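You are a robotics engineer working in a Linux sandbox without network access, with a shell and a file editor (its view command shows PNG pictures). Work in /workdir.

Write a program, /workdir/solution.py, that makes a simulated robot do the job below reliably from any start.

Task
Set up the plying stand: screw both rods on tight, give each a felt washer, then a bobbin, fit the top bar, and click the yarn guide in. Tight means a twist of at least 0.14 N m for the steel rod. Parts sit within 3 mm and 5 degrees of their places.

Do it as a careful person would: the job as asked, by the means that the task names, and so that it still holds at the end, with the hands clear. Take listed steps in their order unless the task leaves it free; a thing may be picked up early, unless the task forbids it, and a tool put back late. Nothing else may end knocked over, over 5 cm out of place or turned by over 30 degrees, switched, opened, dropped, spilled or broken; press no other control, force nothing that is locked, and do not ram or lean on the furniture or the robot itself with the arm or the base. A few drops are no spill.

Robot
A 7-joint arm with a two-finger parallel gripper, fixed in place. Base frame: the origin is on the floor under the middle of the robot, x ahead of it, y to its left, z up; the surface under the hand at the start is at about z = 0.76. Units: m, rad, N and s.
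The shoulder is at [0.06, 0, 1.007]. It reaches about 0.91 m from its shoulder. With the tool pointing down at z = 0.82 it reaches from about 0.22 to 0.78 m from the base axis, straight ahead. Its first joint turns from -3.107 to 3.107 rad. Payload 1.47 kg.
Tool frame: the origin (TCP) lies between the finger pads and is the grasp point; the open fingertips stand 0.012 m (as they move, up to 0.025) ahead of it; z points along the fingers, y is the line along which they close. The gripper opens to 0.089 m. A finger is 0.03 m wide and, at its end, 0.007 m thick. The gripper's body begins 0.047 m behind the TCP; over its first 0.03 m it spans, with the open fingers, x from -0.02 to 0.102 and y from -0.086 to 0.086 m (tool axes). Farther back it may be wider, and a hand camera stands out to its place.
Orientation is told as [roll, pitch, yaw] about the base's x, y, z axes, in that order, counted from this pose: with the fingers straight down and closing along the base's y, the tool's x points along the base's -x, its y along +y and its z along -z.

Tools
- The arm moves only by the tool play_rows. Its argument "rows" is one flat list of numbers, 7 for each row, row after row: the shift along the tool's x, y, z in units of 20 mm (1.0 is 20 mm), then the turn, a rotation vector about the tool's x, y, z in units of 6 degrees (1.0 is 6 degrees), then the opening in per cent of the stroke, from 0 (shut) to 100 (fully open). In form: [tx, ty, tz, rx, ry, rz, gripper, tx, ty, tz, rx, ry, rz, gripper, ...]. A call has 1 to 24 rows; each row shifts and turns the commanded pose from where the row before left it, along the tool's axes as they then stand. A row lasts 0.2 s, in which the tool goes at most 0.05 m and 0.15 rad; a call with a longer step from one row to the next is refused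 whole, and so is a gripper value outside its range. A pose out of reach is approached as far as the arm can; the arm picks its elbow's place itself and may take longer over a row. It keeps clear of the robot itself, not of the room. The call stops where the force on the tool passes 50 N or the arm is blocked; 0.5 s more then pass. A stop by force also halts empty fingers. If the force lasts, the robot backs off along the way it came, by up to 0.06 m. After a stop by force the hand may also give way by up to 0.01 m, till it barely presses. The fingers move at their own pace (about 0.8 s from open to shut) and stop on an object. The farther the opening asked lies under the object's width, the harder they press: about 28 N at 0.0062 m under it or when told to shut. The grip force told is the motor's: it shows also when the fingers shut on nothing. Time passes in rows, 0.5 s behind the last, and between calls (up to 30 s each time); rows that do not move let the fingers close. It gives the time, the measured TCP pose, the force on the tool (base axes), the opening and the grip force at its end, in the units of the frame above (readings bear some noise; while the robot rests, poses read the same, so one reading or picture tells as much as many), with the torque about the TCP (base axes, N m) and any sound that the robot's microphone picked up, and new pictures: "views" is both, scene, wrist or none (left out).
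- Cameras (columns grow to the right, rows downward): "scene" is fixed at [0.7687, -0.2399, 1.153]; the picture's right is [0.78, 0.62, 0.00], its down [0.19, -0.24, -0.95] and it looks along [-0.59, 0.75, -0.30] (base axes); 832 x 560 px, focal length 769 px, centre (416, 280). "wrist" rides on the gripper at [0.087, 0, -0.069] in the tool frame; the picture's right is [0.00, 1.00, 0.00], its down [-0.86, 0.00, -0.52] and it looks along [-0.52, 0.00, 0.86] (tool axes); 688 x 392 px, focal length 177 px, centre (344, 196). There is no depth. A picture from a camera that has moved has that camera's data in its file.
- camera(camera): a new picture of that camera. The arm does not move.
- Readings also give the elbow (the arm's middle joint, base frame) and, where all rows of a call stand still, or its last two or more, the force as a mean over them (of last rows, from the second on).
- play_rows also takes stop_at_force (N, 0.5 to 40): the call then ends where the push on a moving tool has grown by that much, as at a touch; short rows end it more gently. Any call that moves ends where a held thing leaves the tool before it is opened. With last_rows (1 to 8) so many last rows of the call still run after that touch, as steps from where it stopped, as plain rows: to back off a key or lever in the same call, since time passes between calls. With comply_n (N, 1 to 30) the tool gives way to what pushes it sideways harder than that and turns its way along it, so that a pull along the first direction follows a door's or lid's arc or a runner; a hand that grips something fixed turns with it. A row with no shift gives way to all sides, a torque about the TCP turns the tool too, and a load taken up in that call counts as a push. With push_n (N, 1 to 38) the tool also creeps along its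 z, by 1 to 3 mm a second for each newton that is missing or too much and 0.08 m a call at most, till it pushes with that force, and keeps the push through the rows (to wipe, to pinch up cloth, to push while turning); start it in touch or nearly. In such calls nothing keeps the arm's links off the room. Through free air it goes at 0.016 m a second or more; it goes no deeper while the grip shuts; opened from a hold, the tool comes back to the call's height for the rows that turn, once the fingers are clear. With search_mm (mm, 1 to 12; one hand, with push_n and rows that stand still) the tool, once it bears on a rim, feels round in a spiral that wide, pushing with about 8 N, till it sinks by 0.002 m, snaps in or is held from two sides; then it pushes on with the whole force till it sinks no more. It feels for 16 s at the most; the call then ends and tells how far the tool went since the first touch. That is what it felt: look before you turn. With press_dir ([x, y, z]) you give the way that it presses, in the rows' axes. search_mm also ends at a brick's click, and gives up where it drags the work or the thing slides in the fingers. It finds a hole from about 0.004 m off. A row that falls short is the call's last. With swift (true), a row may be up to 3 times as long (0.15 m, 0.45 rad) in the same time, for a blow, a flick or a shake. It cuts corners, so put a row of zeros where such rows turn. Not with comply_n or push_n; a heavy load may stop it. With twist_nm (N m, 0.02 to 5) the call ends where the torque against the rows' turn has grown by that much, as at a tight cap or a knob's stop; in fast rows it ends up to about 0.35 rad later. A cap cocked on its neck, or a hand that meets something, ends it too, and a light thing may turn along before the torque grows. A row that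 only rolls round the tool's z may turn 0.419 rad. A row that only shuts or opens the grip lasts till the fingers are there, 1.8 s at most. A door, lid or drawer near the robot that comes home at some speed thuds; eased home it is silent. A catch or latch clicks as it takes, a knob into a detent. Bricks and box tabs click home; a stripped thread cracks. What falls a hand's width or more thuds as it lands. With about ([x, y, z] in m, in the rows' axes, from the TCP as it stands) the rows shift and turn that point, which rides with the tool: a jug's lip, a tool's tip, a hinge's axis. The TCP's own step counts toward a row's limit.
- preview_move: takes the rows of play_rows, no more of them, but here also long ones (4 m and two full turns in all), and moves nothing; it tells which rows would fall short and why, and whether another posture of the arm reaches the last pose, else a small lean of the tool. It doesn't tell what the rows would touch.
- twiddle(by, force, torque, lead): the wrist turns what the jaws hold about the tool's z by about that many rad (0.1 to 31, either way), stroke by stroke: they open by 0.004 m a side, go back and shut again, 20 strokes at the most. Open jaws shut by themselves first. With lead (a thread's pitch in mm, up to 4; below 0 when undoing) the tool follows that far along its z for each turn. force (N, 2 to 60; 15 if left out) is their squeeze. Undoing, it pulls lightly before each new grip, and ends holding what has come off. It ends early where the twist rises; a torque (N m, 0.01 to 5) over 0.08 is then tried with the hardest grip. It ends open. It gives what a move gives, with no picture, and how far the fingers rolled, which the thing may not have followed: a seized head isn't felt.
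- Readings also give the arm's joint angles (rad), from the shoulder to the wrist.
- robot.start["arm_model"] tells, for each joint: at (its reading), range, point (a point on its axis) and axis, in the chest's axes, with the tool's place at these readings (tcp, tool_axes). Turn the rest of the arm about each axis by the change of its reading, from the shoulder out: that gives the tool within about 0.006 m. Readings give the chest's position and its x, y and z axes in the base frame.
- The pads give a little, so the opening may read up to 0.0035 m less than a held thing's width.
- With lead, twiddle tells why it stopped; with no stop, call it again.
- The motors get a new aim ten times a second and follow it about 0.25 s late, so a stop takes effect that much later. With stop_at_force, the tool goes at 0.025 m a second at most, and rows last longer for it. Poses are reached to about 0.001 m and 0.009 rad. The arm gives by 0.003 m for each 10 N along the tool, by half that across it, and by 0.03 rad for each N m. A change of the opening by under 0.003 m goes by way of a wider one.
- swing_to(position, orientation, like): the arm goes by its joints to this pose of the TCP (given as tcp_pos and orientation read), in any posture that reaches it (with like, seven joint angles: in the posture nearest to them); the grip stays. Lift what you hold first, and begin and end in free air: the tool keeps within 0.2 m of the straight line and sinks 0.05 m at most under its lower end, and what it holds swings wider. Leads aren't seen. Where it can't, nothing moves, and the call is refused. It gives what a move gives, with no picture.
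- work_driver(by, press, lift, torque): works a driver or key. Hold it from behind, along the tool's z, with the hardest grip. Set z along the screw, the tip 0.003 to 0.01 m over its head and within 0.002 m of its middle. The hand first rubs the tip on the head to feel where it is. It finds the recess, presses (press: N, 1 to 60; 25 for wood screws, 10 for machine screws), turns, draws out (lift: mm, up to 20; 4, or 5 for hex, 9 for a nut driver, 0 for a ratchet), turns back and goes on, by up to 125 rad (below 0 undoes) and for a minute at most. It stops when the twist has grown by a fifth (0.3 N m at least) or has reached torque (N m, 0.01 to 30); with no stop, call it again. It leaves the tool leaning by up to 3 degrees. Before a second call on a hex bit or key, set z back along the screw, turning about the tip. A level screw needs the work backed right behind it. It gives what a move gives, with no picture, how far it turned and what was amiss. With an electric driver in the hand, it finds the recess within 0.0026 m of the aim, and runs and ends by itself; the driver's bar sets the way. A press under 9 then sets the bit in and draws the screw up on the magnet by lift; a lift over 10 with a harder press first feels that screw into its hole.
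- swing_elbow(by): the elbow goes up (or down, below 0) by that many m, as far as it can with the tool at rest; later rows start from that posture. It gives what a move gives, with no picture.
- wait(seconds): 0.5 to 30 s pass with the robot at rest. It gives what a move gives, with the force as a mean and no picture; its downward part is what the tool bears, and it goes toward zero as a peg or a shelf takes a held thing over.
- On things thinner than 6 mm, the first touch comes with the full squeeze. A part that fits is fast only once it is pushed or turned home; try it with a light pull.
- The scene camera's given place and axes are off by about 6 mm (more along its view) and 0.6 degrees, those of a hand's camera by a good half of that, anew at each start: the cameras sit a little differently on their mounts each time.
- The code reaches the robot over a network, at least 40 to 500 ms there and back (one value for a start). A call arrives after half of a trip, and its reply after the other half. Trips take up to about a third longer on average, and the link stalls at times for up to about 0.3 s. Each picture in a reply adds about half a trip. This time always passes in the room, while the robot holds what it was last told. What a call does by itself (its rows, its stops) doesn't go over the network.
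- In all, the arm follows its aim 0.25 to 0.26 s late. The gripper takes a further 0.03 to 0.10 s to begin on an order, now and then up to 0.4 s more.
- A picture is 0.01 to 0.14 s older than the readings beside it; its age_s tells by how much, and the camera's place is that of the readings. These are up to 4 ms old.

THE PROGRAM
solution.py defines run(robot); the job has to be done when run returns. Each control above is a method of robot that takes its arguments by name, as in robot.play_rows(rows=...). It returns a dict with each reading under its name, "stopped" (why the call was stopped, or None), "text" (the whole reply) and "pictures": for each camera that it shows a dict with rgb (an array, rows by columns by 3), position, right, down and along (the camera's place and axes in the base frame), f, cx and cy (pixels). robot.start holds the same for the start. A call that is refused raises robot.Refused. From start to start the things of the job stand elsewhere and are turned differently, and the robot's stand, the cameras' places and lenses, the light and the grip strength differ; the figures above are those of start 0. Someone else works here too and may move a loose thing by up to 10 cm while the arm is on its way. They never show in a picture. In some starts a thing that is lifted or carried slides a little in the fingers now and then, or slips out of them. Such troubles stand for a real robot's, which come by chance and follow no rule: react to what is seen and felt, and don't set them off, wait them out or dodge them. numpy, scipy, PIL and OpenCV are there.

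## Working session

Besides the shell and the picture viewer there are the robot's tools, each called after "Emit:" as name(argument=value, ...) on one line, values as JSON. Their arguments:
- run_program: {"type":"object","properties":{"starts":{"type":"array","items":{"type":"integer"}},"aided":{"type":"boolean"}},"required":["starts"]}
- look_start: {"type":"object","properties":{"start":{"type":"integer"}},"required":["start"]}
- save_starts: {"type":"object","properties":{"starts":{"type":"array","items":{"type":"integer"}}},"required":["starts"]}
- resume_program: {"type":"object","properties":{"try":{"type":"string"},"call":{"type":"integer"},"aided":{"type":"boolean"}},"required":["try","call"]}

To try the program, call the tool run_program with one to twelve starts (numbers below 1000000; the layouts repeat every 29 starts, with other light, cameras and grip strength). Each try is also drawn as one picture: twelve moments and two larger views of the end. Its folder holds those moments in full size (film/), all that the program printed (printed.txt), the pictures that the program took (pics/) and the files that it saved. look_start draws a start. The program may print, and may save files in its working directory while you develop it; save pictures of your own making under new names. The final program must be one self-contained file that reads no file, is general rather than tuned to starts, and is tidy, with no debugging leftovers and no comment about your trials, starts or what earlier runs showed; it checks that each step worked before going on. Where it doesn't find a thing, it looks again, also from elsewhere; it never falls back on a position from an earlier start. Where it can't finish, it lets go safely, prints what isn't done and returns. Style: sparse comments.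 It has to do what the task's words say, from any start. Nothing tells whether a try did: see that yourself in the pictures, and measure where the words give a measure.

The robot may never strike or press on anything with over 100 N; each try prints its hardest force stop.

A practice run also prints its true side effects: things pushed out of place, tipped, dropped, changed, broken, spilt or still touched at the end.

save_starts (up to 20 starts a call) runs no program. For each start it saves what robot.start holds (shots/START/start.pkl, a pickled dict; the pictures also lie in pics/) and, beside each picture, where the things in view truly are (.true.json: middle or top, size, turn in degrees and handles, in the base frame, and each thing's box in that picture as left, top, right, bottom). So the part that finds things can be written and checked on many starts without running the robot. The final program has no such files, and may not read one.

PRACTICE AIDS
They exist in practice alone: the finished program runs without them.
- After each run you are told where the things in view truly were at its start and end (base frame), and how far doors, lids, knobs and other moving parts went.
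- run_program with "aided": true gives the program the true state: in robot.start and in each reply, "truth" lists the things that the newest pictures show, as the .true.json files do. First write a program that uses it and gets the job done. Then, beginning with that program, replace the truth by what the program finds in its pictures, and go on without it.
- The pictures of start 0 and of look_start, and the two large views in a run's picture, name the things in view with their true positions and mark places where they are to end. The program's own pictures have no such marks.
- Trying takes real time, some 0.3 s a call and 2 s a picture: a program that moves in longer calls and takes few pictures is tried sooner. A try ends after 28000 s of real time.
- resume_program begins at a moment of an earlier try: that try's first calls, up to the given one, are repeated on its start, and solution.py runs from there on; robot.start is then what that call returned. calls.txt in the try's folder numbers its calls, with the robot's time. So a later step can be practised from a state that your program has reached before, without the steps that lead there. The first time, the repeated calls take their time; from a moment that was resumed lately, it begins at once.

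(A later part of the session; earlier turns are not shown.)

```bash
cd /workdir; cat src/a_geometry.py src/b_parts.py src/c_arm.py
```

```text
"""Set up the plying stand: rods, felt washers, bobbins, top bar and yarn guide."""
from dataclasses import dataclass, replace
from functools import partial

import cv2
import numpy as np
from scipy import linalg, ndimage
from scipy.spatial.transform import Rotation

rad = np.radians
UP = np.array([0.0, 0.0, 1.0])
FLIP = np.diag([1.0, -1.0, -1.0])
SHOULDER = np.array([0.06, 0.0])

TABLE = 0.76
BASE_TOP = 0.789
STUD_TOP = 0.798
FOOT_TOP = 0.805
ROD_SHOULDER = 0.924
ROD_TOP = 0.945
STUDS = ((0.05, 0.016), (-0.05, 0.016))
SOCKET = (0.0, -0.036)


class Trouble(Exception):
    """A step did not go as planned."""


def wrap(angle):
    return (angle + np.pi) % (2 * np.pi) - np.pi


def spin(angle):
    c, s = np.cos(angle), np.sin(angle)
    return np.array([[c, -s], [s, c]])


def bearing(points):
    points = np.asarray(points)
    return np.arctan2(points[..., 1] - SHOULDER[1], points[..., 0] - SHOULDER[0])


def lookout(side, radius=0.47, turn=0.0):
    """A pose high over the table, at this bearing, from which the hand camera sees the work."""
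    return np.r_[SHOULDER + radius * np.array([np.cos(side), np.sin(side)]), 1.1, side + turn, 0, -0.35]


# A pose is [x, y, z, heading, roll, tilt] of the TCP. The heading points to the camera's
# side of the hand, and a positive tilt leans the hand back to that side.
def axes_of(poses):
    angles = np.asarray(poses)[..., 3:]
    return Rotation.from_euler("ZXY", angles.reshape(-1, 3)).as_matrix().reshape(*angles.shape, 3) @ FLIP


def pose_for(point, grip, heading, tilt=0.0, roll=0.0):
    """The poses that put the tool-frame point grip at point."""
    angles = np.stack(np.broadcast_arrays(heading, roll, tilt), -1).astype(float)
    poses = np.concatenate([np.zeros_like(angles), angles], -1)
    poses[..., :3] = point - axes_of(poses) @ grip
    return poses


def hold_for(grip, tilt, height):
    """A part's place in the tool frame when it is gripped upright, at this height on it."""
    local = np.eye(4)
    local[:3, :3] = axes_of([0, 0, 0, 0, 0, tilt]).T
    local[:3, 3] = grip - height * local[:3, 2]
    return local


def holding(local, point, headings, rolls=0.0):
    """The poses in which a part held at local stands on point, turned and rolled so."""
    angles = np.stack(np.broadcast_arrays(headings, rolls), -1).reshape(-1, 2)
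    axes = Rotation.from_euler("ZX", angles).as_matrix() @ local[:3, :3].T
    return np.column_stack([point - axes @ local[:3, 3], Rotation.from_matrix(axes @ FLIP).as_euler("ZXY")])


def swivel(poses):
    """The heading as the wrist has it: counted from straight away from the robot."""
    return wrap(poses[..., 3] - bearing(poses))


def raised(poses, height):
    return poses + np.r_[0, 0, height, 0, 0, 0]


def swung(poses, angles, limit=np.inf):
    """The poses swung round the robot by these angles, and drawn in to a distance of limit."""
    side = bearing(poses) + angles
    radius = np.minimum(limit, np.linalg.norm(poses[:, :2] - SHOULDER, axis=1))
    return np.column_stack([SHOULDER[0] + radius * np.cos(side), SHOULDER[1] + radius * np.sin(side),
                            poses[:, 2], poses[:, 3] + angles, poses[:, 4:]])


def between(keys, step=0.04, turn=0.12):
    """Poses along the key poses, swinging round the robot so that the wrist stays in range."""
    keys = np.array(keys, float)
    side = np.unwrap(bearing(keys))
    polar = np.column_stack([side, np.linalg.norm(keys[:, :2] - SHOULDER, axis=1), keys[:, 2],
                             wrap(keys[:, 3] - side), keys[:, 4:]])
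    path = [polar[:1]]
    for a, b in zip(polar, polar[1:]):
        d = b - a
        length = np.linalg.norm([d[0] * max(a[1], b[1]), d[1], d[2]])
        count = int(np.ceil(max(length / step, np.linalg.norm([d[0] + d[3], d[4], d[5]]) / turn) - 1e-6))
        path.append(np.linspace(a, b, count + 1)[1:])
    side, radius, z, heading, roll, tilt = np.vstack(path).T
    return np.column_stack([SHOULDER[0] + radius * np.cos(side), SHOULDER[1] + radius * np.sin(side),
                            z, side + heading, roll, tilt])


class Kinematics:
    """How comfortably the arm reaches poses with its elbow up."""

    FREE = [0, 1, 3, 4, 5, 6]

    def __init__(self, start):
        model = start["arm_model"]
        chest = np.array(start["chest position"])
        self.at, self.axis = np.array(model["at"]), np.array(model["axis"])
        self.point, self.tcp = np.array(model["point"]) + chest, np.array(model["tcp"]) + chest
        self.tool = np.array(model["tool_axes"]).T

    def forward(self, q):
        turn, shift = np.tile(np.eye(3), (len(q), 1, 1)), np.zeros((len(q), 3))
        axes, points = [], []
        for j in range(7):
            axes.append(turn @ self.axis[j])
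            points.append(turn @ self.point[j] + shift)
            joint = Rotation.from_rotvec(axes[j] * (q[:, j:j + 1] - self.at[j])).as_matrix()
            turn, shift = joint @ turn, np.einsum("nij,nj->ni", joint, shift - points[j]) + points[j]
        tcp = turn @ self.tcp + shift
        jacobian = np.stack([np.hstack([np.cross(a, tcp - p), a]) for a, p in zip(axes, points)], -1)
        return tcp, turn @ self.tool, jacobian

    def solve(self, poses):
        side, axes = bearing(poses), axes_of(poses)
        q = np.tile([0.0, 0.4, 0.0, 1.5, 0.0, 1.3, 0.0], (len(poses), 1))
        q[:, 0], q[:, 6] = side, wrap(side - poses[:, 3])
        for _ in range(14):
            tcp, tool, jacobian = self.forward(q)
            error = np.hstack([poses[:, :3] - tcp,
                               Rotation.from_matrix(axes @ tool.transpose(0, 2, 1)).as_rotvec()])
            j = jacobian[:, :, self.FREE]
            jt = j.transpose(0, 2, 1)
            step = np.linalg.solve(jt @ j + 1e-4 * np.eye(6), jt @ error[..., None])[..., 0]
            q[:, self.FREE] += step / np.maximum(1, np.abs(step).max(1, keepdims=True) / 0.5)
        return q, np.linalg.norm(error, axis=1) < 0.002

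    def room(self, poses):
        """Joint travel left before a stretched elbow, a straight wrist or a limit (rad)."""
        q, solved = self.solve(poses.reshape(-1, 6))
        left = np.min([q[:, 3] - 0.42, 2.95 - q[:, 3], 2.6 - np.abs(q[:, 4]), q[:, 5] - 0.15,
                       2.9 - q[:, 5], 2.95 - np.abs(q[:, 6])], axis=0)
        return np.where(solved, left, -1.0).reshape(poses.shape[:-1])


def fingertip(gap):
    return np.interp(gap, [0.022, 0.038, 0.058, 0.089], [0.025, 0.024, 0.0212, 0.012])


def prism(outline, half_width):
    """Points on the sides of an extruded polygon, as (across, along the extrusion, z)."""
    corners = np.array(outline, float)
    edge = np.vstack([np.linspace(a, b, int(np.linalg.norm(b - a) / 9) + 2)[1:]
                      for a, b in zip(corners, np.roll(corners, -1, 0))])
    layers = np.linspace(-half_width, half_width, 2 * int(half_width / 9) + 3)
    return np.array([(u, v, z) for u, z in edge for v in layers]) / 1000


def hand_pieces(gap):
    """The surfaces of the fingers, body, plug, camera and wrist in the tool frame."""
    half, tip = 500 * gap, 1000 * fingertip(gap)
    finger = prism([(half, tip), (half + 7, tip), (half + 14, tip - 25), (half + 22, tip - 45),
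                    (51 + 0.78 * half, -38 - 0.6 * half), (50, -90), (half, tip - 45)], 15)[:, [1, 0, 2]]
    ring = np.linspace(0, 2 * np.pi, 24, endpoint=False)
    wrist = [np.column_stack([r * np.cos(ring), r * np.sin(ring), 0 * ring + z])
             for r, z in ((0.045, -0.15), (0.05, -0.175), (0.08, -0.2), (0.125, -0.25))]
    return [finger, finger * [1, -1, 1],
            prism([(-22, -47), (22, -47), (36, -145), (-36, -145)], 50),
            prism([(-33, -80), (-55, -80), (-55, -120), (-33, -120)], 16),
            prism([(75, -83), (96, -66), (107, -85), (86, -101), (36, -130), (36, -118)], 14),
            *wrist]


def hand_points(gap):
    return np.vstack(hand_pieces(gap))


def block(centre, top, radius=0.0, half=(0.0, 0.0), yaw=0.0):
    """An obstacle: a rounded rectangle that stands on the table."""
    return [centre[0], centre[1], yaw, half[0], half[1], radius, top]


def clearance(poses, points, blocks, enough=0.04):
    """The least distance from the tool-frame points to the obstacles, for each pose."""
    flat = poses.reshape(-1, 6)
    cloud = (points @ axes_of(flat).transpose(0, 2, 1) + flat[:, None, :3]).astype(np.float32)
    least = np.full(cloud.shape[:2], enough, np.float32)
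    for x, y, yaw, half_x, half_y, radius, top in blocks:
        span = np.hypot(half_x, half_y) + radius + enough
        near = (cloud[..., 2] < top + enough) & (np.abs(cloud[..., 0] - x) < span)
        p = cloud[near]
        local = np.abs((p[:, :2] - (x, y)) @ spin(yaw)) - (half_x, half_y)
        aside = np.linalg.norm(np.maximum(local, 0), axis=1) + np.minimum(local.max(1), 0) - radius
        above = p[:, 2] - top
        distance = np.where((aside > 0) & (above > 0), np.hypot(aside, above), np.maximum(aside, above))
        least[near] = np.minimum(least[near], distance)
    return least.min(1).reshape(poses.shape[:-1])


def pad_point(tilt, gap, depth):
    """The point between the pads that leaves their lowest corner depth below it."""
    x = np.clip(0.02 * np.sin(tilt), -0.006, 0.006)
    return np.array([x, 0, fingertip(gap) - (depth - (0.015 - abs(x)) * abs(np.sin(tilt))) / np.cos(tilt)])


@dataclass
class Solid:
    """An upright cylinder or box in a part's frame.

    The cue is the colour that marks it out. Of its outline the pictures are searched for the
    top, the bottom, the sides, and the crease between the top face and the near side.
    """
    low: float
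    high: float
    radius: float = 0.0
    half: tuple = (0.0, 0.0)
    at: tuple = (0.0, 0.0)
    cue: str = ""
    edges: str = "top bottom sides"

    def rim(self):
        """Points round the solid, their outward normals and their spacing."""
        if self.radius:
            turn = np.linspace(0, 2 * np.pi, 36, endpoint=False)
            normals = np.column_stack([np.cos(turn), np.sin(turn)])
            return self.at + self.radius * normals, normals, self.radius * turn[1]
        points, normals = [], []
        for normal in np.array([(1, 0), (0, 1), (-1, 0), (0, -1)]):
            reach = np.abs(normal[::-1]) @ self.half - 0.006
            for along in np.linspace(-reach, reach, int(2 * reach / 0.004) + 1):
                points.append(normal * self.half + along * normal[::-1])
                normals.append(normal)
        return np.array(points) + self.at, np.array(normals, float), 0.004

    def shell(self):
        points = self.rim()[0][::3]
        return np.vstack([np.column_stack([points, np.full(len(points), z)]) for z in (self.low, self.high)])

    def outline(self, eye):
        """The edges that show from eye, as rows of point, tangent, outward normal and spacing."""
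        points, normals, spacing = self.rim()
        facing = np.sum((eye[:2] - points) * normals, axis=1) > 0
        above = eye[2] > self.high
        rims = {"top": (self.high, facing != above), "crease": (self.high, facing & above),
                "bottom": (self.low, facing != (eye[2] < self.low))}
        rows = [(*p, z, -n[1] * spacing, n[0] * spacing, 0, *n, 0)
                for name, (z, shown) in rims.items() if name in self.edges
                for p, n in zip(points[shown], normals[shown])]
        towards = eye[:2] - self.at
        if "sides" in self.edges and 0 < self.radius < np.linalg.norm(towards):
            heights = np.arange(self.low + 0.002, self.high - 0.001, 0.004)
            for sign in (-1, 1):
                n = spin(sign * np.arccos(self.radius / np.linalg.norm(towards))) @ towards / np.linalg.norm(towards)
                rows += [(*(self.at + self.radius * n), z, 0, 0, 0.004, *n, 0) for z in heights]
        return np.reshape(rows, (-1, 3, 3))

    def hides(self, eye, points):
        """Whether the solid stands between the eye and these points, or nearly so."""
        ray = points - eye
        slab = (np.array([[self.low], [self.high]]) - eye[2]) / (ray[:, 2] + 1e-9)
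        enter, leave = np.maximum(slab.min(0), 0), np.minimum(slab.max(0), 1 - 0.002 / np.linalg.norm(ray, axis=1))
        nearest = ray[:, :2] @ (self.at - eye[:2]) / (np.sum(ray[:, :2] ** 2, axis=1) + 1e-12)
        passes = eye[:2] + np.stack([enter, np.clip(nearest, enter, leave), leave])[..., None] * ray[:, :2]
        aside = np.linalg.norm(np.maximum(np.abs(passes - self.at) - self.half, 0), axis=-1).min(0)
        return (enter < leave) & (aside < self.radius + 0.0015)


def disc(height, radius, at=(0.0, 0.0), cue="dark"):
    return Solid(height, height, radius, at=at, cue=cue, edges="top crease")


SOLIDS = {
    "base": [Solid(0, 0.029, half=(0.1, 0.055), cue="wood", edges="top crease"),
             disc(0.029, 0.0093, SOCKET, "brass"), disc(0.029, 0.0048, SOCKET),
             *[Solid(0.029, 0.038, 0.004, at=stud) for stud in STUDS]],
    "board": [Solid(0, 0.018, half=(0.055, 0.085), cue="bright", edges="top crease")],
    "rod": [Solid(0.0007, 0.0155, 0.0122, cue="dull", edges="bottom sides"), disc(0.0153, 0.0122, cue="brass"),
            Solid(0.016, 0.135, 0.005), Solid(0.135, 0.156, 0.003)],
    "washer": [Solid(0.0005, 0.0055, 0.0187, cue="red")],
    "bobbin": [Solid(0.0925, 0.0995, 0.0288, cue="pale"), Solid(0.008, 0.092, 0.0244, cue="purple", edges="sides"),
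               Solid(0.0005, 0.0072, 0.0288, cue="pale")],
    "bar": [Solid(0, 0.014, half=(0.068, 0.011), cue="bright", edges="top crease"),
            disc(0.014, 0.0037, (-0.05, 0)), disc(0.014, 0.0037, (0.05, 0))],
    "guide": [Solid(0.015, 0.066, 0.009, cue="red", edges="bottom sides"),
              Solid(0, 0.014, 0.004), Solid(0.066, 0.092, 0.0105)],
}
LYING_SOLIDS = {
    "rod": [Solid(0.0007, 0.0155, 0.0122, cue="brass"), Solid(0.016, 0.135, 0.005, cue="steel", edges="sides"),
            Solid(0.135, 0.156, 0.003, cue="steel", edges="top sides")],
    "bobbin": SOLIDS["bobbin"],
    "guide": [SOLIDS["guide"][0], Solid(0, 0.014, 0.004, cue="brass", edges="bottom sides"), SOLIDS["guide"][2]],
}
HAND = "hand"


def placement(x, y, z, yaw=0.0):
    matrix = np.eye(4)
    matrix[:2, :2], matrix[:3, 3] = spin(yaw), (x, y, z)
    return matrix


def yaw_of(matrix):
    return np.arctan2(matrix[1, 0], matrix[0, 0])


def lean_of(matrix, headings):
    """How far a frame's z axis leans towards these headings."""
    x, y, z = matrix[:3, 2]
    return np.arctan2(x * np.cos(headings) + y * np.sin(headings), z)


def apply(matrix, points):
    return np.asarray(points) @ matrix[:3, :3].T + matrix[:3, 3]


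@dataclass
class Seat:
    """A place for a part on a holder, or on the table if that is None. The heights are those
    of the part's underside when it sits, and when it begins to engage."""
    holder: object
    at: tuple
    height: float
    entry: float


@dataclass(eq=False)
class Part:
    """A thing and its place on its holder: another thing, the hand, or none if it is loose.

    It came from its home and belongs on its goal. It is askew if it may lean on something.
    """
    kind: str
    holder: object = None
    local: np.ndarray = None
    askew: bool = False
    home: Seat = None
    goal: Seat = None

    @property
    def lying(self):
        return self.kind in LYING_SOLIDS and self.holder is None and self.local is not None and self.local[2, 2] < 0.7

    @property
    def solids(self):
        return (LYING_SOLIDS if self.lying else SOLIDS)[self.kind]

    @property
    def height(self):
        return max(solid.high for solid in self.solids)

    def shell(self):
        return np.vstack([solid.shell() for solid in self.solids])

    def faces(self, lying):
        """The level shapes by which the part is sought from above."""
        if not lying:
            return SOLIDS[self.kind][:1]
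        solids = LYING_SOLIDS[self.kind][:2]
        return [Solid(0, solids[0].radius, half=(solid.radius, (solid.high - solid.low) / 2),
                      at=(0, (self.height - solid.high - solid.low) / 2), cue=solid.cue) for solid in solids]

    def resting(self, x, y, ground, yaw, lying):
        """The part's frame when it rests there on level ground, upright or on its side."""
        if not lying:
            return placement(x, y, ground, yaw)
        rise, slope = (0.0086, rad(3.6)) if self.kind == "rod" else (SOLIDS[self.kind][0].radius, 0)
        middle = placement(x, y, ground + rise)
        middle[:3, :3] = Rotation.from_euler("ZX", (yaw, np.pi / 2 + slope)).as_matrix()
        return middle @ placement(0, 0, -self.height / 2)


class Arm:
    """The robot's moves, in terms of poses, and its latest readings."""

    STROKE = 0.089

    def __init__(self, robot):
        self.robot = robot
        self.kinematics = Kinematics(robot.start)
        self.opening = self.STROKE
        self.sounds = ""
        self.read(robot.start)

    def read(self, reply):
        self.reply = reply
        self.axes = Rotation.from_euler("xyz", reply["orientation"]).as_matrix() @ np.diag([-1.0, 1, -1])
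        self.pose = np.r_[reply["tcp_pos"], Rotation.from_matrix(self.axes @ FLIP).as_euler("ZXY")]
        self.tool = np.vstack([np.column_stack([self.axes, self.pose[:3]]), (0, 0, 0, 1)])
        self.gap = reply["finger_gap"]
        self.sounds += str(reply.get("heard", ""))

    @property
    def clicked(self):
        return self.sounds.rfind("snap") > self.sounds.rfind("pop")

    def at(self, point):
        return self.pose[:3] + self.axes @ point

    def play(self, path, **options):
        """Follows the path from its first pose on; False if the call was stopped."""
        axes = axes_of(path)
        back = axes[:-1].transpose(0, 2, 1)
        shift = np.einsum("nij,nj->ni", back, np.diff(path[:, :3], axis=0)) / 0.02
        turn = Rotation.from_matrix(back @ axes[1:]).as_rotvec() / rad(6)
        rows = np.column_stack([shift, turn, np.full(len(shift), 100 * self.opening / self.STROKE)])
        for first in range(0, len(rows), 24):
            self.read(self.robot.play_rows(rows=rows[first:first + 24].ravel().tolist(), **options))
            if self.reply["stopped"]:
                return False
        return True

    def shift(self, by, step=0.02, **options):
        count = max(1, int(np.ceil(np.linalg.norm(by) / step)))
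        return self.play(np.linspace(self.pose, self.pose + np.r_[by, 0, 0, 0], count + 1), **options)

    def settle(self, pose):
        """Makes up the last small error exactly, in the present posture."""
        if (np.linalg.norm(pose[:3] - self.pose[:3]) > 0.02
                or Rotation.from_matrix(axes_of(pose).T @ self.axes).magnitude() > 0.15):
            raise Trouble("the hand did not get to its place")
        self.swing(pose, self.reply["joint angles"])

    def swing(self, pose, like):
        orientation = Rotation.from_matrix(axes_of(pose) @ np.diag([-1.0, 1, -1])).as_euler("xyz")
        self.read(self.robot.swing_to(position=pose[:3].tolist(), orientation=orientation.tolist(), like=list(like)))

    def grip(self, opening):
        self.opening = opening
        self.play(np.array([self.pose, self.pose]))

    def rest(self):
        self.read(self.robot.wait(seconds=0.5))

    def twist(self, point):
        """The torque on the hand about the vertical through point."""
        return self.reply["ft_torque"][2] + np.cross(self.pose[:3] - point, self.reply["ft_force"])[2]
```

```bash
cd /workdir; cat src/d1_view.py src/d2_tracker.py
```

```text
# Mixes of red, green and blue that fall off from the inside of a thing to its outside.
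CUES = {
    "wood": [(1, 0, -1)],
    "brass": [(0, 1, -1)],
    "dull": [(0, 0, -1)],
    "red": [(1, -1, 0)],
    "purple": [(0, -1, 1)],
    "pale": [(0, 0.6, 0), (0, 1, -1)],
    "bright": [(0.3, 0.3, 0)],
    "steel": [(0, 0, 0.6)],
    "dark": [(-0.5, -0.5, 0)],
}


def sample(image, pixels):
    x, y = np.moveaxis(np.clip(pixels, -1e4, 1e4).astype(np.float32), -1, 0)
    return cv2.remap(image, x, y, cv2.INTER_LINEAR)


class View:
    """A picture; mount is the correction (shift and turn) to its camera's given place."""

    def __init__(self, picture, mount=np.zeros(6)):
        image = picture["rgb"].astype(np.float32)
        flat = image[::4, ::4].reshape(-1, 3)
        light = flat.mean(1)
        grey = flat[(np.ptp(flat, axis=1) < 0.22 * light) & (light > 30) & (light < 200)]
        self.image = image * (grey.mean() / grey.mean(0) if len(grey) > 100 else np.float32(1))
        self.free = np.pad(np.ones(np.subtract(image.shape[:2], 8), np.uint8), 4)
        self.given = np.column_stack([picture["right"], picture["down"], picture["along"]]), picture["position"]
        self.focus, self.centre = picture["f"], np.array([picture["cx"], picture["cy"]]) - 0.5
        self.adjust(mount)

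    def adjust(self, mount):
        axes, place = self.given
        self.axes, self.eye = axes @ Rotation.from_rotvec(mount[3:]).as_matrix(), place + axes @ mount[:3]

    def project(self, points):
        local = (points - self.eye) @ self.axes
        return self.centre + self.focus * local[..., :2] / np.maximum(local[..., 2:], 1e-3)

    def cast(self, pixels, height):
        """Where the rays through these pixels meet the level at this height."""
        rays = np.column_stack([(pixels - self.centre) / self.focus, np.ones(len(pixels))]) @ self.axes.T
        return self.eye + rays * (height - self.eye[2]) / np.minimum(rays[:, 2:], -1e-3)

    def mask_hand(self, tool, gap):
        left, right, body = hand_pieces(gap)[:3]
        for piece in (left, right, body + (0.003, 0, 0.005)):
            points = apply(tool, piece)
            corners = self.project(points[(points - self.eye) @ self.axes[:, 2] > 0.015])
            cv2.fillConvexPoly(self.free, cv2.convexHull(corners.round().astype(np.int32)), 0)

    def shows(self, points):
        return sample(self.free, self.project(points)[None])[0] > 0

    def crossings(self, pixels, normals, cue, reach):
        """The colour steps within reach along each normal: their offsets and strengths."""
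        steps = np.arange(-round(2 * reach) - 2, round(2 * reach) + 3) / 2
        line = pixels[:, None] + steps[:, None] * normals[:, None]
        aside = normals[:, None, ::-1] * (1, -1)
        colours = sum(sample(self.image, line + k * aside) for k in (-1, 0, 1)) / 3
        fall = -2 * ndimage.gaussian_filter1d(colours, 1.2, axis=1, order=1, mode="nearest")
        fall = (fall @ np.transpose(CUES[cue])).max(-1)
        before, here, after = fall[:, :-2], fall[:, 1:-1], fall[:, 2:]
        peak = (here >= before) & (here > after) & (here > 3)
        offsets = steps[1:-1] + 0.25 * (before - after) / np.minimum(before - 2 * here + after, -1e-6) * peak
        return offsets, peak * here ** 2 / (here ** 2 + 8 ** 2)

    def proposals(self, faces, around, span):
        """Likely places (x, y, yaw) of some level faces, from their rims in a view from straight above."""
        rims = [face.rim()[:2] for face in faces]
        cell = 0.003
        size = int(max(np.linalg.norm(points, axis=1).max() for points, _ in rims) / cell) + 2
        ticks = np.arange(-span - size * cell, span + size * cell, cell)
        grid = np.stack(np.broadcast_arrays(around[0] + ticks, around[1] + ticks[:, None], TABLE + faces[0].high), -1)
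        pixels = self.project(grid)
        yaws = [0.0] if faces[0].radius else rad(np.arange(0, 180 * len(faces), 4))
        scores = np.zeros((len(yaws), len(ticks) - 2 * size, len(ticks) - 2 * size), np.float32)
        for face, (points, normals) in zip(faces, rims):
            plan = sample(self.image @ np.float32(CUES[face.cue][0]), pixels)
            slope = np.dstack([ndimage.gaussian_filter(plan, 1.2, order=order) for order in ((0, 1), (1, 0))])
            slope *= sample(cv2.erode(self.free, np.ones((5, 5))), pixels)[..., None]
            slope /= -np.linalg.norm(slope, axis=2, keepdims=True) - 4
            for score, yaw in zip(scores, yaws):
                pattern = np.zeros((2 * size + 1, 2 * size + 1, 2), np.float32)
                column, row = (points @ spin(yaw).T / cell).round().astype(int).T + size
                pattern[row, column] = normals @ spin(yaw).T
                score += cv2.matchTemplate(slope, pattern, cv2.TM_CCORR) / len(points) / len(faces)
        best, turn = scores.max(0), scores.argmax(0)
        peaks = np.argwhere((best == ndimage.maximum_filter(best, 9)) & (best > 0.25))
        return [(*grid[row + size, column + size, :2], yaws[turn[row, column]])
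                for row, column in sorted(peaks, key=lambda peak: -best[tuple(peak)])]


class Tracker:
    """A Kalman filter for the camera's mounting and the parts' places, fed by edges in pictures.

    Each has six entries in the state, a shift and a turn, in the axes of what holds it.
    """

    def __init__(self, arm, parts):
        self.arm, self.parts = arm, parts
        self.mount = np.zeros(6)
        self.spread = np.zeros((6 * len(parts) + 6,) * 2)
        self.spread[:6, :6] = np.diag([0.003] * 3 + [0.006] * 3) ** 2

    def frame(self, part):
        if part is None or part is HAND:
            return np.eye(4) if part is None else self.arm.tool
        return self.frame(part.holder) @ part.local

    def root(self, part):
        return part if part.holder in (None, HAND) else self.root(part.holder)

    def family(self, body):
        return [part for part in self.parts if self.root(part) is body]

    def placed(self):
        return [part for part in self.parts if self.root(part).local is not None]

    def slot(self, part):
        first = 6 * self.parts.index(part) + 6
        return slice(first, first + 6)

    def state(self):
        return self.mount, self.spread.copy(), [(part.holder, part.local, part.askew) for part in self.parts]

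    def restore(self, state):
        self.mount, self.spread = state[0], state[1].copy()
        for part, place in zip(self.parts, state[2]):
            part.holder, part.local, part.askew = place

    def set_place(self, part, local, shift, turn, pivot=0.0):
        part.local = local
        self.spread[self.slot(part)] = self.spread[:, self.slot(part)] = 0
        self.loosen(part, shift, turn, pivot)

    def loosen(self, part, shift, turn, pivot=0.0):
        """Adds doubt in mm, and in degrees about a point on the part's axis: along the room's
        axes for a loose part, else along its own."""
        axes = part.local[:3, :3] if part.holder else np.eye(3)
        modes = np.block([[axes, np.cross(axes.T, -pivot * part.local[:3, 2]).T], [0 * axes, axes]])
        modes *= np.r_[np.multiply(shift, 0.001), rad(turn)]
        self.spread[self.slot(part), self.slot(part)] += modes @ modes.T

    def nudge(self, step):
        self.mount = self.mount + step[:6]
        for part in self.placed():
            shift, turn = step[self.slot(part)].reshape(2, 3)
            part.local = part.local.copy()
            part.local[:3, 3] += shift
            part.local[:3, :3] = Rotation.from_rotvec(turn).as_matrix() @ part.local[:3, :3]

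    def gradient(self, part, points, ways):
        """How the state moves these points of the part along these directions."""
        rows = np.zeros((len(points), len(self.spread)))
        while part not in (None, HAND):
            axes = self.frame(part.holder)[:3, :3]
            lever = points - self.frame(part)[:3, 3]
            rows[:, self.slot(part)] = np.hstack([ways @ axes, np.cross(lever, ways) @ axes])
            part = part.holder
        return rows

    def measure(self, part, height):
        """Takes in that the part's underside is at this height."""
        origin = self.frame(part)[:3, 3]
        row = self.gradient(part, origin[None], UP[None])[0]
        gain = self.spread @ row / (row @ self.spread @ row + 0.0005 ** 2)
        self.spread -= np.outer(gain, row @ self.spread)
        self.nudge(gain * (height - origin[2]))

    def marks(self, view, parts):
        """For each solid, the pixels of its edges in view, their normals, gradients and weights."""
        view.adjust(self.mount)
        owners, rows = [], []
        for part in parts:
            frame = self.frame(part)
            for solid in (solid for solid in part.solids if solid.cue):
                owners.append((part, solid))
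                rows.append(solid.outline(apply(np.linalg.inv(frame), view.eye)) @ frame[:3, :3].T)
                rows[-1][:, 0] += frame[:3, 3]
        index = np.repeat(np.arange(len(rows)), [len(group) for group in rows])
        points, tangents, outward = np.vstack(rows).transpose(1, 0, 2)
        pixels = view.project(points)
        shown = view.shows(points)
        for part in self.placed():
            back = np.linalg.inv(self.frame(part))
            for solid in (solid for solid in part.solids if solid.high > solid.low):
                own = np.array([p is part and s is solid for p, s in owners])[index]
                shown[shown] = own[shown] | ~solid.hides(apply(back, view.eye), apply(back, points[shown]))
        along = view.project(points + tangents / 10) - pixels
        length = np.linalg.norm(along, axis=1) + 1e-9
        normals = along[:, ::-1] * (1, -1) / length[:, None]
        normals *= np.sign(np.sum(normals * (view.project(points + outward / 1000) - pixels), axis=1))[:, None]
        local = (points - view.eye) @ view.axes
        pull = np.column_stack([view.focus * normals, -np.sum(normals * (pixels - view.centre), axis=1)])
        pull /= local[:, 2:]
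        marks = []
        for number, (part, solid) in enumerate(owners):
            mine = shown & (index == number)
            if 10 * length[mine].sum() > 8:
                gradient = self.gradient(part, points[mine], pull[mine] @ view.axes.T)
                gradient[:, :6] = -np.hstack([pull[mine], np.cross(local[mine], pull[mine])])
                marks.append((part, solid, pixels[mine], normals[mine], gradient, np.minimum(1, 10 * length[mine] / 3)))
        return marks

    def fit(self, view, parts):
        """Moves the estimate onto the picture's edges. Gives the share of the outline that was
        found, how much of the outline is in view, and the move's square in standard deviations."""
        size, total, narrowing = len(self.spread), np.zeros(len(self.spread)), 1.5
        for _ in range(3):
            marks = self.marks(view, parts) if parts else []
            if not marks:
                return 0.0, 0.0, 0.0
            # Each solid may also look a little swollen or shifted in one picture.
            slack = [np.column_stack([np.full(len(normals), 1.5 if part.holder is HAND else 0.3), 0.12 * normals])
                     for part, _, _, normals, *_ in marks]
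            rows = np.hstack([np.vstack([mark[4] for mark in marks]), linalg.block_diag(*slack)])
            prior = linalg.block_diag(self.spread, np.eye(3 * len(marks)))
            doubt = np.sqrt(np.sum(rows @ prior * rows, axis=1)).clip(0, 8)
            reach = 2.5 + 2 * narrowing * doubt.max()
            found = [view.crossings(pixels, normals, solid.cue, reach) for _, solid, pixels, normals, *_ in marks]
            offsets, strengths = (np.vstack(half) for half in zip(*found))
            weights = np.concatenate([mark[5] for mark in marks])
            start = np.r_[total, np.zeros(3 * len(marks))]
            step = np.zeros(len(prior))
            for _ in range(4):
                width = np.maximum(0.8, narrowing * doubt)
                narrowing *= 0.72
                trust = strengths * np.exp(-0.5 * ((offsets - (rows @ step)[:, None]) / width[:, None]) ** 2)
                offset, trust = offsets[np.arange(len(rows)), trust.argmax(1)], trust.max(1)
                weighted = rows.T * weights * trust / (0.5 * width) ** 2
                posterior = np.linalg.solve(np.eye(len(prior)) + prior @ weighted @ rows, prior)
                step = posterior @ weighted @ (offset + rows @ start) - start
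            self.nudge(step[:size])
            total += step[:size]
        self.spread = (posterior + posterior.T)[:size, :size] / 2
        ends = np.cumsum([0] + [len(mark[5]) for mark in marks[:-1]])
        amounts = np.add.reduceat(weights, ends)
        share = np.average(np.add.reduceat(weights * trust, ends) / amounts, weights=amounts ** 0.5)
        return share, amounts.sum(), total @ (weighted @ (offset - rows @ step))[:size]

    def fit_all(self, views, parts):
        shares, amounts, strains = np.transpose([self.fit(view, parts) for view in views])
        return shares @ amounts / (amounts.sum() + 1e-9), amounts.sum(), strains.sum()

    def trial(self, views, parts):
        state = self.state()
        result = self.fit_all(views, parts)
        self.restore(state)
        return result
```

```bash
cd /workdir; cat src/d3_scene.py
```

```text
PLAY_MM = {"rod": 0.2, "washer": 1.0, "bobbin": 0.7, "bar": 0.4, "guide": 0.4}
SWAY_DEGREES = {"rod": (0.2, 0.25, 0), "washer": (0.3, 0.3, 0), "bobbin": (0.3, 0.5, 0),
                "bar": (0.3, 0.6, 0.3), "guide": (0.5, 0.5, 0)}
SEEN = 0.45


def work_bearing(start):
    """The direction of the job: where the first pictures show purple yarn and red felt."""
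    yarn, felt = [], []
    for view in map(View, start["pictures"].values()):
        red, green, blue = cv2.split(cv2.blur(view.image, (5, 5)))
        for points, mask in ((yarn, np.minimum(red, blue) > 1.5 * green + 12), (felt, red > green + blue + 60)):
            cast = view.cast(np.argwhere(mask)[:, ::-1], TABLE + 0.04)
            points.extend(cast[np.linalg.norm(cast[:, :2] - SHOULDER, axis=1) < 0.85])
    middles = [np.mean(points, axis=0) for points in (yarn, felt) if points]
    return bearing(np.mean(middles or [start["tcp_pos"]], axis=0))


class Scene(Tracker):
    """Where the parts are, as far as the hand camera has shown it."""

    def __init__(self, robot, arm):
        self.robot, self.view, self.gripped = robot, None, None
        self.base, self.board = Part("base"), Part("board")
        stock = [("rod", (-0.03, 0.06), 0.018, 0.031), ("rod", (0.03, 0.06), 0.018, 0.031),
                 ("washer", (-0.0345, 0), 0.026, 0.031), ("washer", (0.0345, 0), 0.026, 0.031),
                 ("guide", (0, -0.06), 0.004, 0.018)]
        stock = [Part(kind, home=Seat(self.board, at, TABLE + z, TABLE + entry)) for kind, at, z, entry in stock]
        super().__init__(arm, [self.board, self.base, Part("bobbin"), Part("bobbin"), Part("bar"), *stock])
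        for part in stock:
            self.seat(part, part.home)

    @property
    def held(self):
        return next((part for part in self.parts if part.holder is HAND), None)

    def of_kind(self, kind):
        return [part for part in self.parts if part.kind == kind]

    def bodies(self):
        return [part for part in self.placed() if part.holder is None]

    def spot(self, seat, height):
        return np.r_[apply(self.frame(seat.holder), (*seat.at, 0))[:2], height]

    def covers(self, part, point):
        """Whether the point lies in the part's footprint."""
        local, solid = apply(np.linalg.inv(self.frame(part)), point), part.solids[0]
        return np.all(np.abs(local[:2]) < np.add(solid.half, solid.radius))

    def under(self, point):
        return [body for body in (self.base, self.board) if self.covers(body, point)]

    def ground(self, point):
        return TABLE + max((body.solids[0].high for body in self.under(point)), default=0)

    def blocks(self, without=()):
        blocks = []
        for part in (part for part in self.placed() if part not in without and part.holder is not HAND):
            frame = self.frame(part)
            for solid in (solid for solid in part.solids if solid.high > solid.low):
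                ends = apply(frame, [(*solid.at, solid.low), (*solid.at, solid.high)])
                shape = (0, (solid.radius, (solid.high - solid.low) / 2)) if part.lying else (solid.radius, solid.half)
                blocks.append(block(ends.mean(0), ends[:, 2].max() + part.lying * solid.radius, *shape, yaw_of(frame)))
        return blocks

    def seat(self, part, seat, yaw=0.0, doubt=0.0):
        part.holder, part.askew, play = seat.holder, False, PLAY_MM[part.kind] + doubt
        self.set_place(part, placement(*seat.at, seat.height - TABLE * bool(seat.holder), yaw),
                       (play, play, 0.2 + doubt), (2 * doubt, 2 * doubt, 0))

    def stand(self, part, local, askew=False):
        part.holder, part.askew = None, askew
        self.set_place(part, local, (0, 0, 0), (0, 0, 0))
        self.jog(part, 5 if askew else 3)

    def jog(self, body, mm):
        """Allows for a loose body having shifted and turned."""
        turn = 1.5 if body.lying else 0 if body.solids[0].radius else 0.8
        self.loosen(body, mm * np.array([1, 1, body.askew]), mm * np.array([2 * body.askew, 2 * body.askew, turn]),
                    body.height / 2)

    def take(self, part, height):
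        frame = self.frame(part)
        grip = apply(np.linalg.inv(self.arm.tool) @ frame, height * UP) * (1, 0, 1)
        self.gripped = hold_for(grip, self.arm.pose[5] - lean_of(frame, self.arm.pose[3]), height), height
        part.holder = HAND
        self.slide(0, 1)

    def slide(self, by, doubt=2.0):
        """Takes the held part to have slid down so far since it was gripped."""
        (local, height), part = self.gripped, self.held
        vague = 3 if part.askew else 1
        self.set_place(part, local @ placement(0, 0, -by), (0.5 * vague, 0.3, 0.6 * doubt ** 2),
                       np.multiply(SWAY_DEGREES[part.kind], doubt * vague), height)

    def shake(self, doubt):
        """Allows for the held part having shifted a little in the fingers."""
        self.loosen(self.held, np.multiply((0.2, 0, 1.2), doubt),
                    np.multiply(SWAY_DEGREES[self.held.kind], doubt), self.gripped[1])

    def feel(self, height):
        """Takes in that the held part's underside was felt at this height."""
        if abs(self.frame(self.held)[2, 3] - height) > 0.003:
            self.slide((self.arm.tool @ self.gripped[0])[2, 3] - height)
        self.measure(self.held, height)

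    def snap(self):
        self.view = View(self.robot.camera(camera="wrist")["pictures"]["wrist"], self.mount)
        self.view.mask_hand(self.arm.tool, self.arm.gap)
        return self.view

    def guesses(self, part, views, around, span, lying=False):
        """The frames in which the pictures suggest that the part rests."""
        faces, places = part.faces(lying), []
        for view in views:
            view.adjust(self.mount)
            for x, y, yaw in view.proposals(faces, around, span)[:4 if part.home else 3]:
                pixel = view.project(np.array([[x, y, TABLE + faces[0].high]]))
                for ground in (BASE_TOP, TABLE + self.board.height, TABLE) if part.home else (TABLE,):
                    point = view.cast(pixel, ground + faces[0].high)[0]
                    if ground == TABLE or abs(self.ground(point) - ground) < 0.001:
                        break
                if all(np.hypot(*(point[:2] - other[:2])) > 0.008 or abs(np.sin(yaw - other[3])) > 0.1 for other in places):
                    places.append((*point[:2], ground, yaw))
        turns = (0, np.pi) if part.kind in ("base", "board", "guide") else (0,)
        return [part.resting(*place[:3], place[3] + turn, lying) for place in places for turn in turns]

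    def overlaps(self, part):
        """Whether the part is where its twin is, or before the work begins, any other body."""
        rivals = self.of_kind(part.kind) if part.home else self.bodies()
        return any(self.covers(other, apply(self.frame(part), height * UP)) for height in (0, part.height / 2)
                   for other in rivals if other is not part and other in self.placed())

    def locate(self, part, changes, views, least):
        """Adopts the change that fits the pictures best, if one fits better than least."""
        before, best = self.state(), (least, None)
        for change in changes:
            change()
            if not self.overlaps(part):
                share, amount, _ = self.fit_all(views, self.family(part) or [part])
                if share * amount / (amount + 10) > best[0]:
                    best = share * amount / (amount + 10), self.state()
            self.restore(before)
        self.restore(best[1] or before)
        return best[1] is not None

    def seek(self, part, views, around, least):
        """Searches for a part; once the work has begun it may have fallen, or be on a seat."""
        fallen = part.home is not None
        changes = [partial(self.seat, part, seat, 0, 1.5) for seat in (part.home, part.goal) if seat and seat.holder]
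        if part.kind != "guide":
            changes += [partial(self.stand, part, local, fallen and part.kind not in LYING_SOLIDS)
                        for local in self.guesses(part, views, around, 0.5)]
        if fallen and part.kind in LYING_SOLIDS:
            changes += [partial(self.stand, part, local, True) for local in self.guesses(part, views, around, 0.5, True)]
        found = self.locate(part, changes, views, least)
        if found and part.askew:
            middle, shell = apply(part.local, part.height / 2 * UP), part.shell()
            level = part.resting(*middle[:2], self.ground(middle), yaw_of(part.local), part.lying)
            if np.abs(apply(level, shell) - apply(part.local, shell))[:, 2].max() < 0.005:
                self.stand(part, level)
        return found

    def account(self, views, around, parts):
        """Checks these parts against the pictures and seeks the strays; gives those not found."""
        missing = []
        for part in parts:
            share = self.trial(views, self.family(part) or [part])[0] if part in self.placed() else 0
            if share < 0.6 and not self.seek(part, views, around, max(SEEN, share + 0.1)) and share < SEEN:
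                missing.append(part)
        return missing

    def explain(self, body, changes):
        """Adopts a change to the body if it makes it fit the picture clearly better."""
        def judged():
            share, amount, strain = self.trial([self.view], self.family(body))
            return share - 0.015 * strain, share, amount, self.state()

        score, share, amount, before = judged()
        best = score + 0.04, share, amount, before
        for change in changes if amount > 15 and score < 0.72 else ():
            change()
            best = max(best, judged(), key=lambda result: result[0])
            self.restore(before)
        self.restore(best[3])
        return best[1], amount

    def look(self):
        """Brings the estimate up to a new picture."""
        view, shown, moved = self.snap(), [], None
        for body in self.bodies():
            self.jog(body, 0.2)
            share, amount = self.explain(body, [partial(self.jog, body, 3)])
            doubtful = share < 0.6 and amount > 30 and not body.lying
            guesses = self.guesses(body, [view], body.local[:2, 3], 0.12) if doubtful else []
            if self.locate(body, [partial(self.stand, body, local) for local in guesses], [view], max(0.55, share + 0.15)):
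                moved = body
            elif share > 0.3:
                shown += self.family(body)
        if self.held:
            # How far a rod has slid hardly shows from above; that is left to touch.
            slides = [0] if self.held.kind == "rod" else np.arange(0, 0.025, 0.004)
            self.explain(self.held, [partial(self.slide, by) for by in slides])
            shown.append(self.held)
        self.fit(view, shown)
        if moved:
            raise Trouble(f"the {moved.kind} has been moved")

    def sees(self, part):
        return self.trial([self.view], self.family(part) or [part])[0] > 0.35

    def misses(self, part):
        """Whether the part ought to show in the last picture and does not."""
        share, amount, _ = self.trial([self.view], self.family(part) or [part])
        return amount > 15 and share < 0.3
```

```bash
cd /workdir; sed -n 1,290p src/e_job.py
```

```text
@dataclass
class Grasp:
    """How a part is taken: the grip's height on it and its width there, the opening to come
    with, how far the pads reach below the grip, the lift that must be in reach, and the tilt."""
    height: float
    width: float
    opening: float
    depth: float
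    lift: float
    tilt: float = 0.0

    @property
    def point(self):
        return pad_point(self.tilt, self.width, self.depth)

    @property
    def hold(self):
        return hold_for(self.point, self.tilt, self.height)

    def tilted(self, *degrees, **changes):
        return [replace(self, tilt=tilt, **changes) for tilt in rad(degrees)]


SHAFT = Grasp(0.127, 0.010, 0.030, 0.024, 0.10)
FOOT = Grasp(0.013, 0.025, 0.040, 0.0105, 0.10, rad(39))
RING = Grasp(0.0815, 0.021, 0.031, 0.022, 0.07)
GRASPS = {
    "rod": SHAFT.tilted(0, -12, -20, -28, -36),
    "washer": Grasp(0.003, 0.038, 0.052, 0.0075, 0.10).tilted(0, -12, -20, -28),
    "bobbin": Grasp(0.096, 0.058, 0.076, 0.019, 0.12).tilted(0, -12, -20, -28),
    "bar": Grasp(0.009, 0.022, 0.036, 0.0065, 0.10).tilted(0, -10, 10, -20, 20, -30, -36),
    "guide": RING.tilted(10, -10, 20, -20) + RING.tilted(10, -10, 0, -5, 5, -8, depth=0.011),
}
HEADINGS = rad(np.arange(-175, 180, 5))
PITCH = 0.00125
TURN = 2 * np.pi
TIGHT = 0.14
HOVER = 0.035

# Ways across: how far out they may run, and by what angle they step aside at the ends.
DETOURS = [(0.9, 0), (0.62, 0), (0.54, 0), (0.46, 0), (0.58, 0.12), (0.58, -0.12), (0.58, 0.22), (0.58, -0.22)]
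# Rounds of viewpoints: degrees aside of the work's bearing, distance out, degrees of turn.
VIEWPOINTS = [[(-12, 0.5, 70), (0, 0.47, 0), (12, 0.5, -70)],
              [(32, 0.52, 0), (0, 0.58, 0), (-32, 0.52, 0)],
              [(-22, 0.38, 0), (22, 0.38, 0), (0, 0.56, 140)]]


class Handling:
    """Looking, carrying, taking and inserting, for any of the parts."""

    def __init__(self, robot):
        self.arm = Arm(robot)
        self.scene = Scene(robot, self.arm)
        self.side = work_bearing(robot.start)
        self.grasp = self.source = None
        self.seats = {part: [(part.holder, part.local)] if part.holder else [] for part in self.scene.parts}

    def survey(self, parts):
        """Looks over the table, from ever other places, till these parts are accounted for."""
        arm, scene = self.arm, self.scene
        for viewpoints in VIEWPOINTS:
            views = []
            for aside, radius, turn in viewpoints:
                pose = lookout(self.side + rad(aside), radius, rad(turn))
                if scene.view or arm.pose[2] < ROD_TOP + 0.07:
                    self.travel(pose)
                else:
                    arm.swing(pose, arm.kinematics.solve(pose[None])[0][0].tolist())
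                views.append(scene.snap())
            parts = scene.account(views, lookout(self.side, 0.55), parts, self.seats)
            if not parts:
                return
        raise Trouble(f"the {parts[0].kind} is nowhere to be seen")

    def merit(self, poses, grasp, lift, without=()):
        """Above zero where the hand has room and reach, 1 where it has plenty of both."""
        room = self.arm.kinematics.room
        reach = np.minimum(room(poses) - 0.05, room(raised(poses, lift)))
        space = clearance(poses, hand_points(grasp.opening), self.scene.blocks(without)) - 0.002
        return np.minimum(np.tanh(reach / 0.3), np.tanh(space / 0.01))

    def highest(self, pose, level):
        """The pose raised towards level, as far as the arm reaches."""
        ladder = np.linspace(pose, raised(pose, max(0, level - pose[2])), 24)
        return ladder[max(0, np.cumprod(self.arm.kinematics.room(raised(ladder, 0.008)) > 0.03).sum() - 1)]

    def travel(self, goal, opening=None):
        """Goes to the goal over the top of everything, or round it where reach demands that."""
        arm, held = self.arm, self.scene.held
        points = hand_points(max(arm.gap, opening or 0))
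        if held:
            points = np.vstack([points, apply(held.local, held.shell())])
        level = ROD_TOP + HOVER - (points @ axes_of([arm.pose, goal]).transpose(0, 2, 1))[..., 2].min()
        tops = np.array([self.highest(arm.pose, level), self.highest(goal, level)])
        best, route, blocks = 0.003, None, self.scene.blocks()
        for limit, aside in DETOURS:
            steps = swung(tops, aside * (tops[:, 2] < level - 0.01))
            vias = swung(steps, 0, limit)
            vias[:, 2] = np.maximum(vias[:, 2], level)
            vias[:, 4:] *= bool(held) or limit > 0.8
            keys = [tops[0], steps[0], *vias, steps[1], tops[1]]
            path = between(keys, step=0.015)
            if arm.kinematics.room(path)[1:].min(initial=1) > 0:
                space = clearance(path, points, blocks, 0.025).min()
                if space > best + 0.001:
                    best, route = space, keys
                if space > 0.02:
                    break
        if route is None:
            raise Trouble("no free way for the hand")
        clear = arm.play(between([arm.pose, *route[:3]]))
        arm.opening = opening or arm.opening
        if not (clear and arm.play(between([arm.pose, *route[3:], goal]))):
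            raise Trouble("the arm was stopped on its way")
        arm.settle(goal)

    def descend(self, point, goal, force=4):
        """Lowers a tool-frame point onto the goal, easing off sideways rubs; gives the height left."""
        arm = self.arm
        for _ in range(12):
            before = arm.at(point)
            way = np.clip(goal - before, (-0.001, -0.001, -1), (0.001, 0.001, 0))
            if arm.shift(way, step=0.005, stop_at_force=force) or arm.clicked or before[2] - arm.at(point)[2] < 0.001:
                break
        return arm.at(point)[2] - goal[2]

    def pick_options(self, part, grasp):
        """The poses in which the part could be taken so, and their merits."""
        frame = self.scene.frame(part)
        headings, rolls = bearing(frame[:3, 3]) + HEADINGS, 0.0
        if part.kind == "bar":
            headings, rolls = yaw_of(frame) + rad([[0], [180]]), rad([0, -6, 6, -12, 12])
        if part.kind == "guide":
            headings = yaw_of(frame) + rad([-90, 90])
        poses = pose_for(apply(frame, grasp.height * UP), grasp.point, headings, grasp.tilt, rolls).reshape(-1, 6)
        return poses, self.merit(poses, grasp, grasp.lift, (part, part.holder)) - 2 * np.abs(poses[:, 4])

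    def choose_grasp(self, part, placing):
        """The grasp that serves best both for taking the part and for placing it."""
        best, choice = 0, None
        for rank, grasp in enumerate(GRASPS[part.kind]):
            if best > 0.95 ** rank:
                break
            merit = 0.95 ** rank * min(self.pick_options(part, grasp)[1].max(), placing(grasp))
            if merit > best:
                best, choice = merit, grasp
        if choice is None:
            raise Trouble(f"no way to take the {part.kind} to its place")
        return choice

    def reach_round(self, part, grasp, pose):
        """Brings the open fingers down on both sides of the part, by sight."""
        arm, scene = self.arm, self.scene
        yaw = yaw_of(scene.frame(part))

        def spot():
            return apply(scene.frame(part), grasp.height * UP)

        self.travel(raised(pose, min(grasp.lift, part.height - grasp.height + grasp.depth + 0.025)), grasp.opening)
        scene.look()
        if scene.misses(scene.root(part) if part.kind == "rod" else part):
            raise Trouble(f"the {part.kind} is not where it was")
        heading = pose[3] + wrap(yaw_of(scene.frame(part)) - yaw)
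        arm.settle(pose_for(np.r_[spot()[:2], arm.at(grasp.point)[2]], grasp.point, heading, grasp.tilt, pose[4]))
        if self.descend(grasp.point, spot(), 3) > 0.003:
            raise Trouble(f"the hand met something near the {part.kind}")
        scene.look()
        error = spot() - arm.at(grasp.point)
        if np.linalg.norm(error) > 0.005:
            raise Trouble(f"the {part.kind} is not between the fingers")
        if np.linalg.norm(error) > 0.001:
            arm.shift(error)

    def shut(self, part):
        self.arm.grip(0)
        if not self.grips():
            raise Trouble(f"the fingers missed the {part.kind}")

    def grips(self):
        return -0.004 < self.arm.gap - self.grasp.width < 0.003

    def pick(self, part, placing):
        self.grasp = self.choose_grasp(part, placing)
        poses, merits = self.pick_options(part, self.grasp)
        self.reach_round(part, self.grasp, poses[merits.argmax()])
        self.shut(part)
        self.source = self.arm.pose
        self.scene.take(part, self.grasp.height)
        self.arm.shift(0.03 * UP, step=0.008)
        self.check_hold()
        self.scene.look()
        self.scene.shake(0.7)

    def check_hold(self):
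        if not self.grips():
            raise Trouble(f"the {self.scene.held.kind} slipped out of the fingers")

    def place_poses(self, hold, seat, height, turns=None, rolls=0.0):
        """Poses that put a held part's underside at height over a seat, turned so against the base."""
        point = self.scene.on_base(seat, height)
        headings = bearing(point) + HEADINGS if turns is None else yaw_of(self.scene.base.local) + turns
        return holding(hold, point, headings, rolls)

    def present(self, seat, entry, turn, roll=0.0):
        """Holds the part just over the entry to its seat, aligned by sight."""
        arm, scene = self.arm, self.scene
        part = scene.held

        def over(gap):
            return self.place_poses(part.local, seat, entry + gap, turn, roll)[0]

        goal = over(HOVER)
        if np.linalg.norm(goal[:2] - arm.pose[:2]) > 0.015 or abs(wrap(goal[3] - arm.pose[3])) > 0.1:
            self.travel(self.highest(over(0.015), goal[2]))
        if arm.pose[2] > over(0.011)[2]:
            self.check_hold()
            scene.look()
            arm.settle(np.r_[over(0)[:2], arm.pose[2], over(0)[3:]])
            if self.descend(part.local[:3, 3], scene.on_base(seat, entry + 0.008), 3) > 0.002:
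                scene.feel(entry)
        arm.shift(max(0, over(0.008)[2] - arm.pose[2]) * UP, step=0.01)
        self.check_hold()
        scene.look()
        if scene.misses(scene.base):
            raise Trouble("the base is not where it was")
        arm.settle(over(0.003))

    def lower(self, seat, entry, end, force=4):
        """Lowers the held part from over entry to end, or till it bears; gives the height it got to."""
        scene = self.scene
        height = end + self.descend(scene.held.local[:3, 3], scene.on_base(seat, end), force)
        self.check_hold()
        if height > entry - 0.002:
            scene.feel(entry)
        scene.jog(scene.base, 0.7)
        scene.shake(0.4)
        return height

    def insert(self, seat, entry, end, turn, roll=0.0):
        """Threads the held part from entry down to end, trying around where it catches."""
        offsets = [(0, 0)] * 2 + [spin(angle) @ (0.0011, 0) for angle in rad([0, 180, 60, 240, 120, 300])]
        for offset in offsets:
            self.present(np.add(seat, offset), entry, turn, roll)
            if self.lower(np.add(seat, offset), entry, end) < end + min(0.012, (entry - end) / 2):
                return
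        raise Trouble(f"the {self.scene.held.kind} does not go on")

    def expect(self, part, seat, height, turn=0.0):
        """Notes the seat as a place to look for the part, should it get lost."""
        self.seats[part].append((self.scene.base, placement(*seat, height - TABLE, turn)))

    def release(self, seat, height, turn=0.0):
        self.arm.grip(self.grasp.opening)
        self.scene.seat(self.scene.held, self.scene.base, (*seat, height - TABLE), turn)

    def recover(self, part):
        """Frees the hand unless it still holds the part, and takes stock of the table."""
        arm, scene = self.arm, self.scene
        if part is scene.held and not self.grips():
            part.holder = part.local = None
        if not scene.held:
            if not arm.opening:
                arm.grip(self.grasp.opening)
            self.survey(scene.bodies() + [part] * (part.holder is not scene.base and part not in scene.bodies()))

    def let_go(self):
        """Sets down what the hand holds where it was taken, and opens the fingers."""
        arm, scene = self.arm, self.scene
        if scene.held:
            self.travel(raised(self.source, 0.04))
            self.descend(np.zeros(3), self.source[:3], 3)
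            scene.held.local, scene.held.holder = scene.frame(scene.held), None
        if not arm.opening:
            arm.grip(self.grasp.opening)

    def withdraw(self):
        self.travel(lookout(self.side))


class Job(Handling):
    """The steps of setting up the stand."""

    def __init__(self, robot):
        super().__init__(robot)
        self.turned = {}

    def arc(self, poses, grasp, lift, without, limit):
        """The longest run of these headings that the hand can sweep clockwise, from its start."""
```

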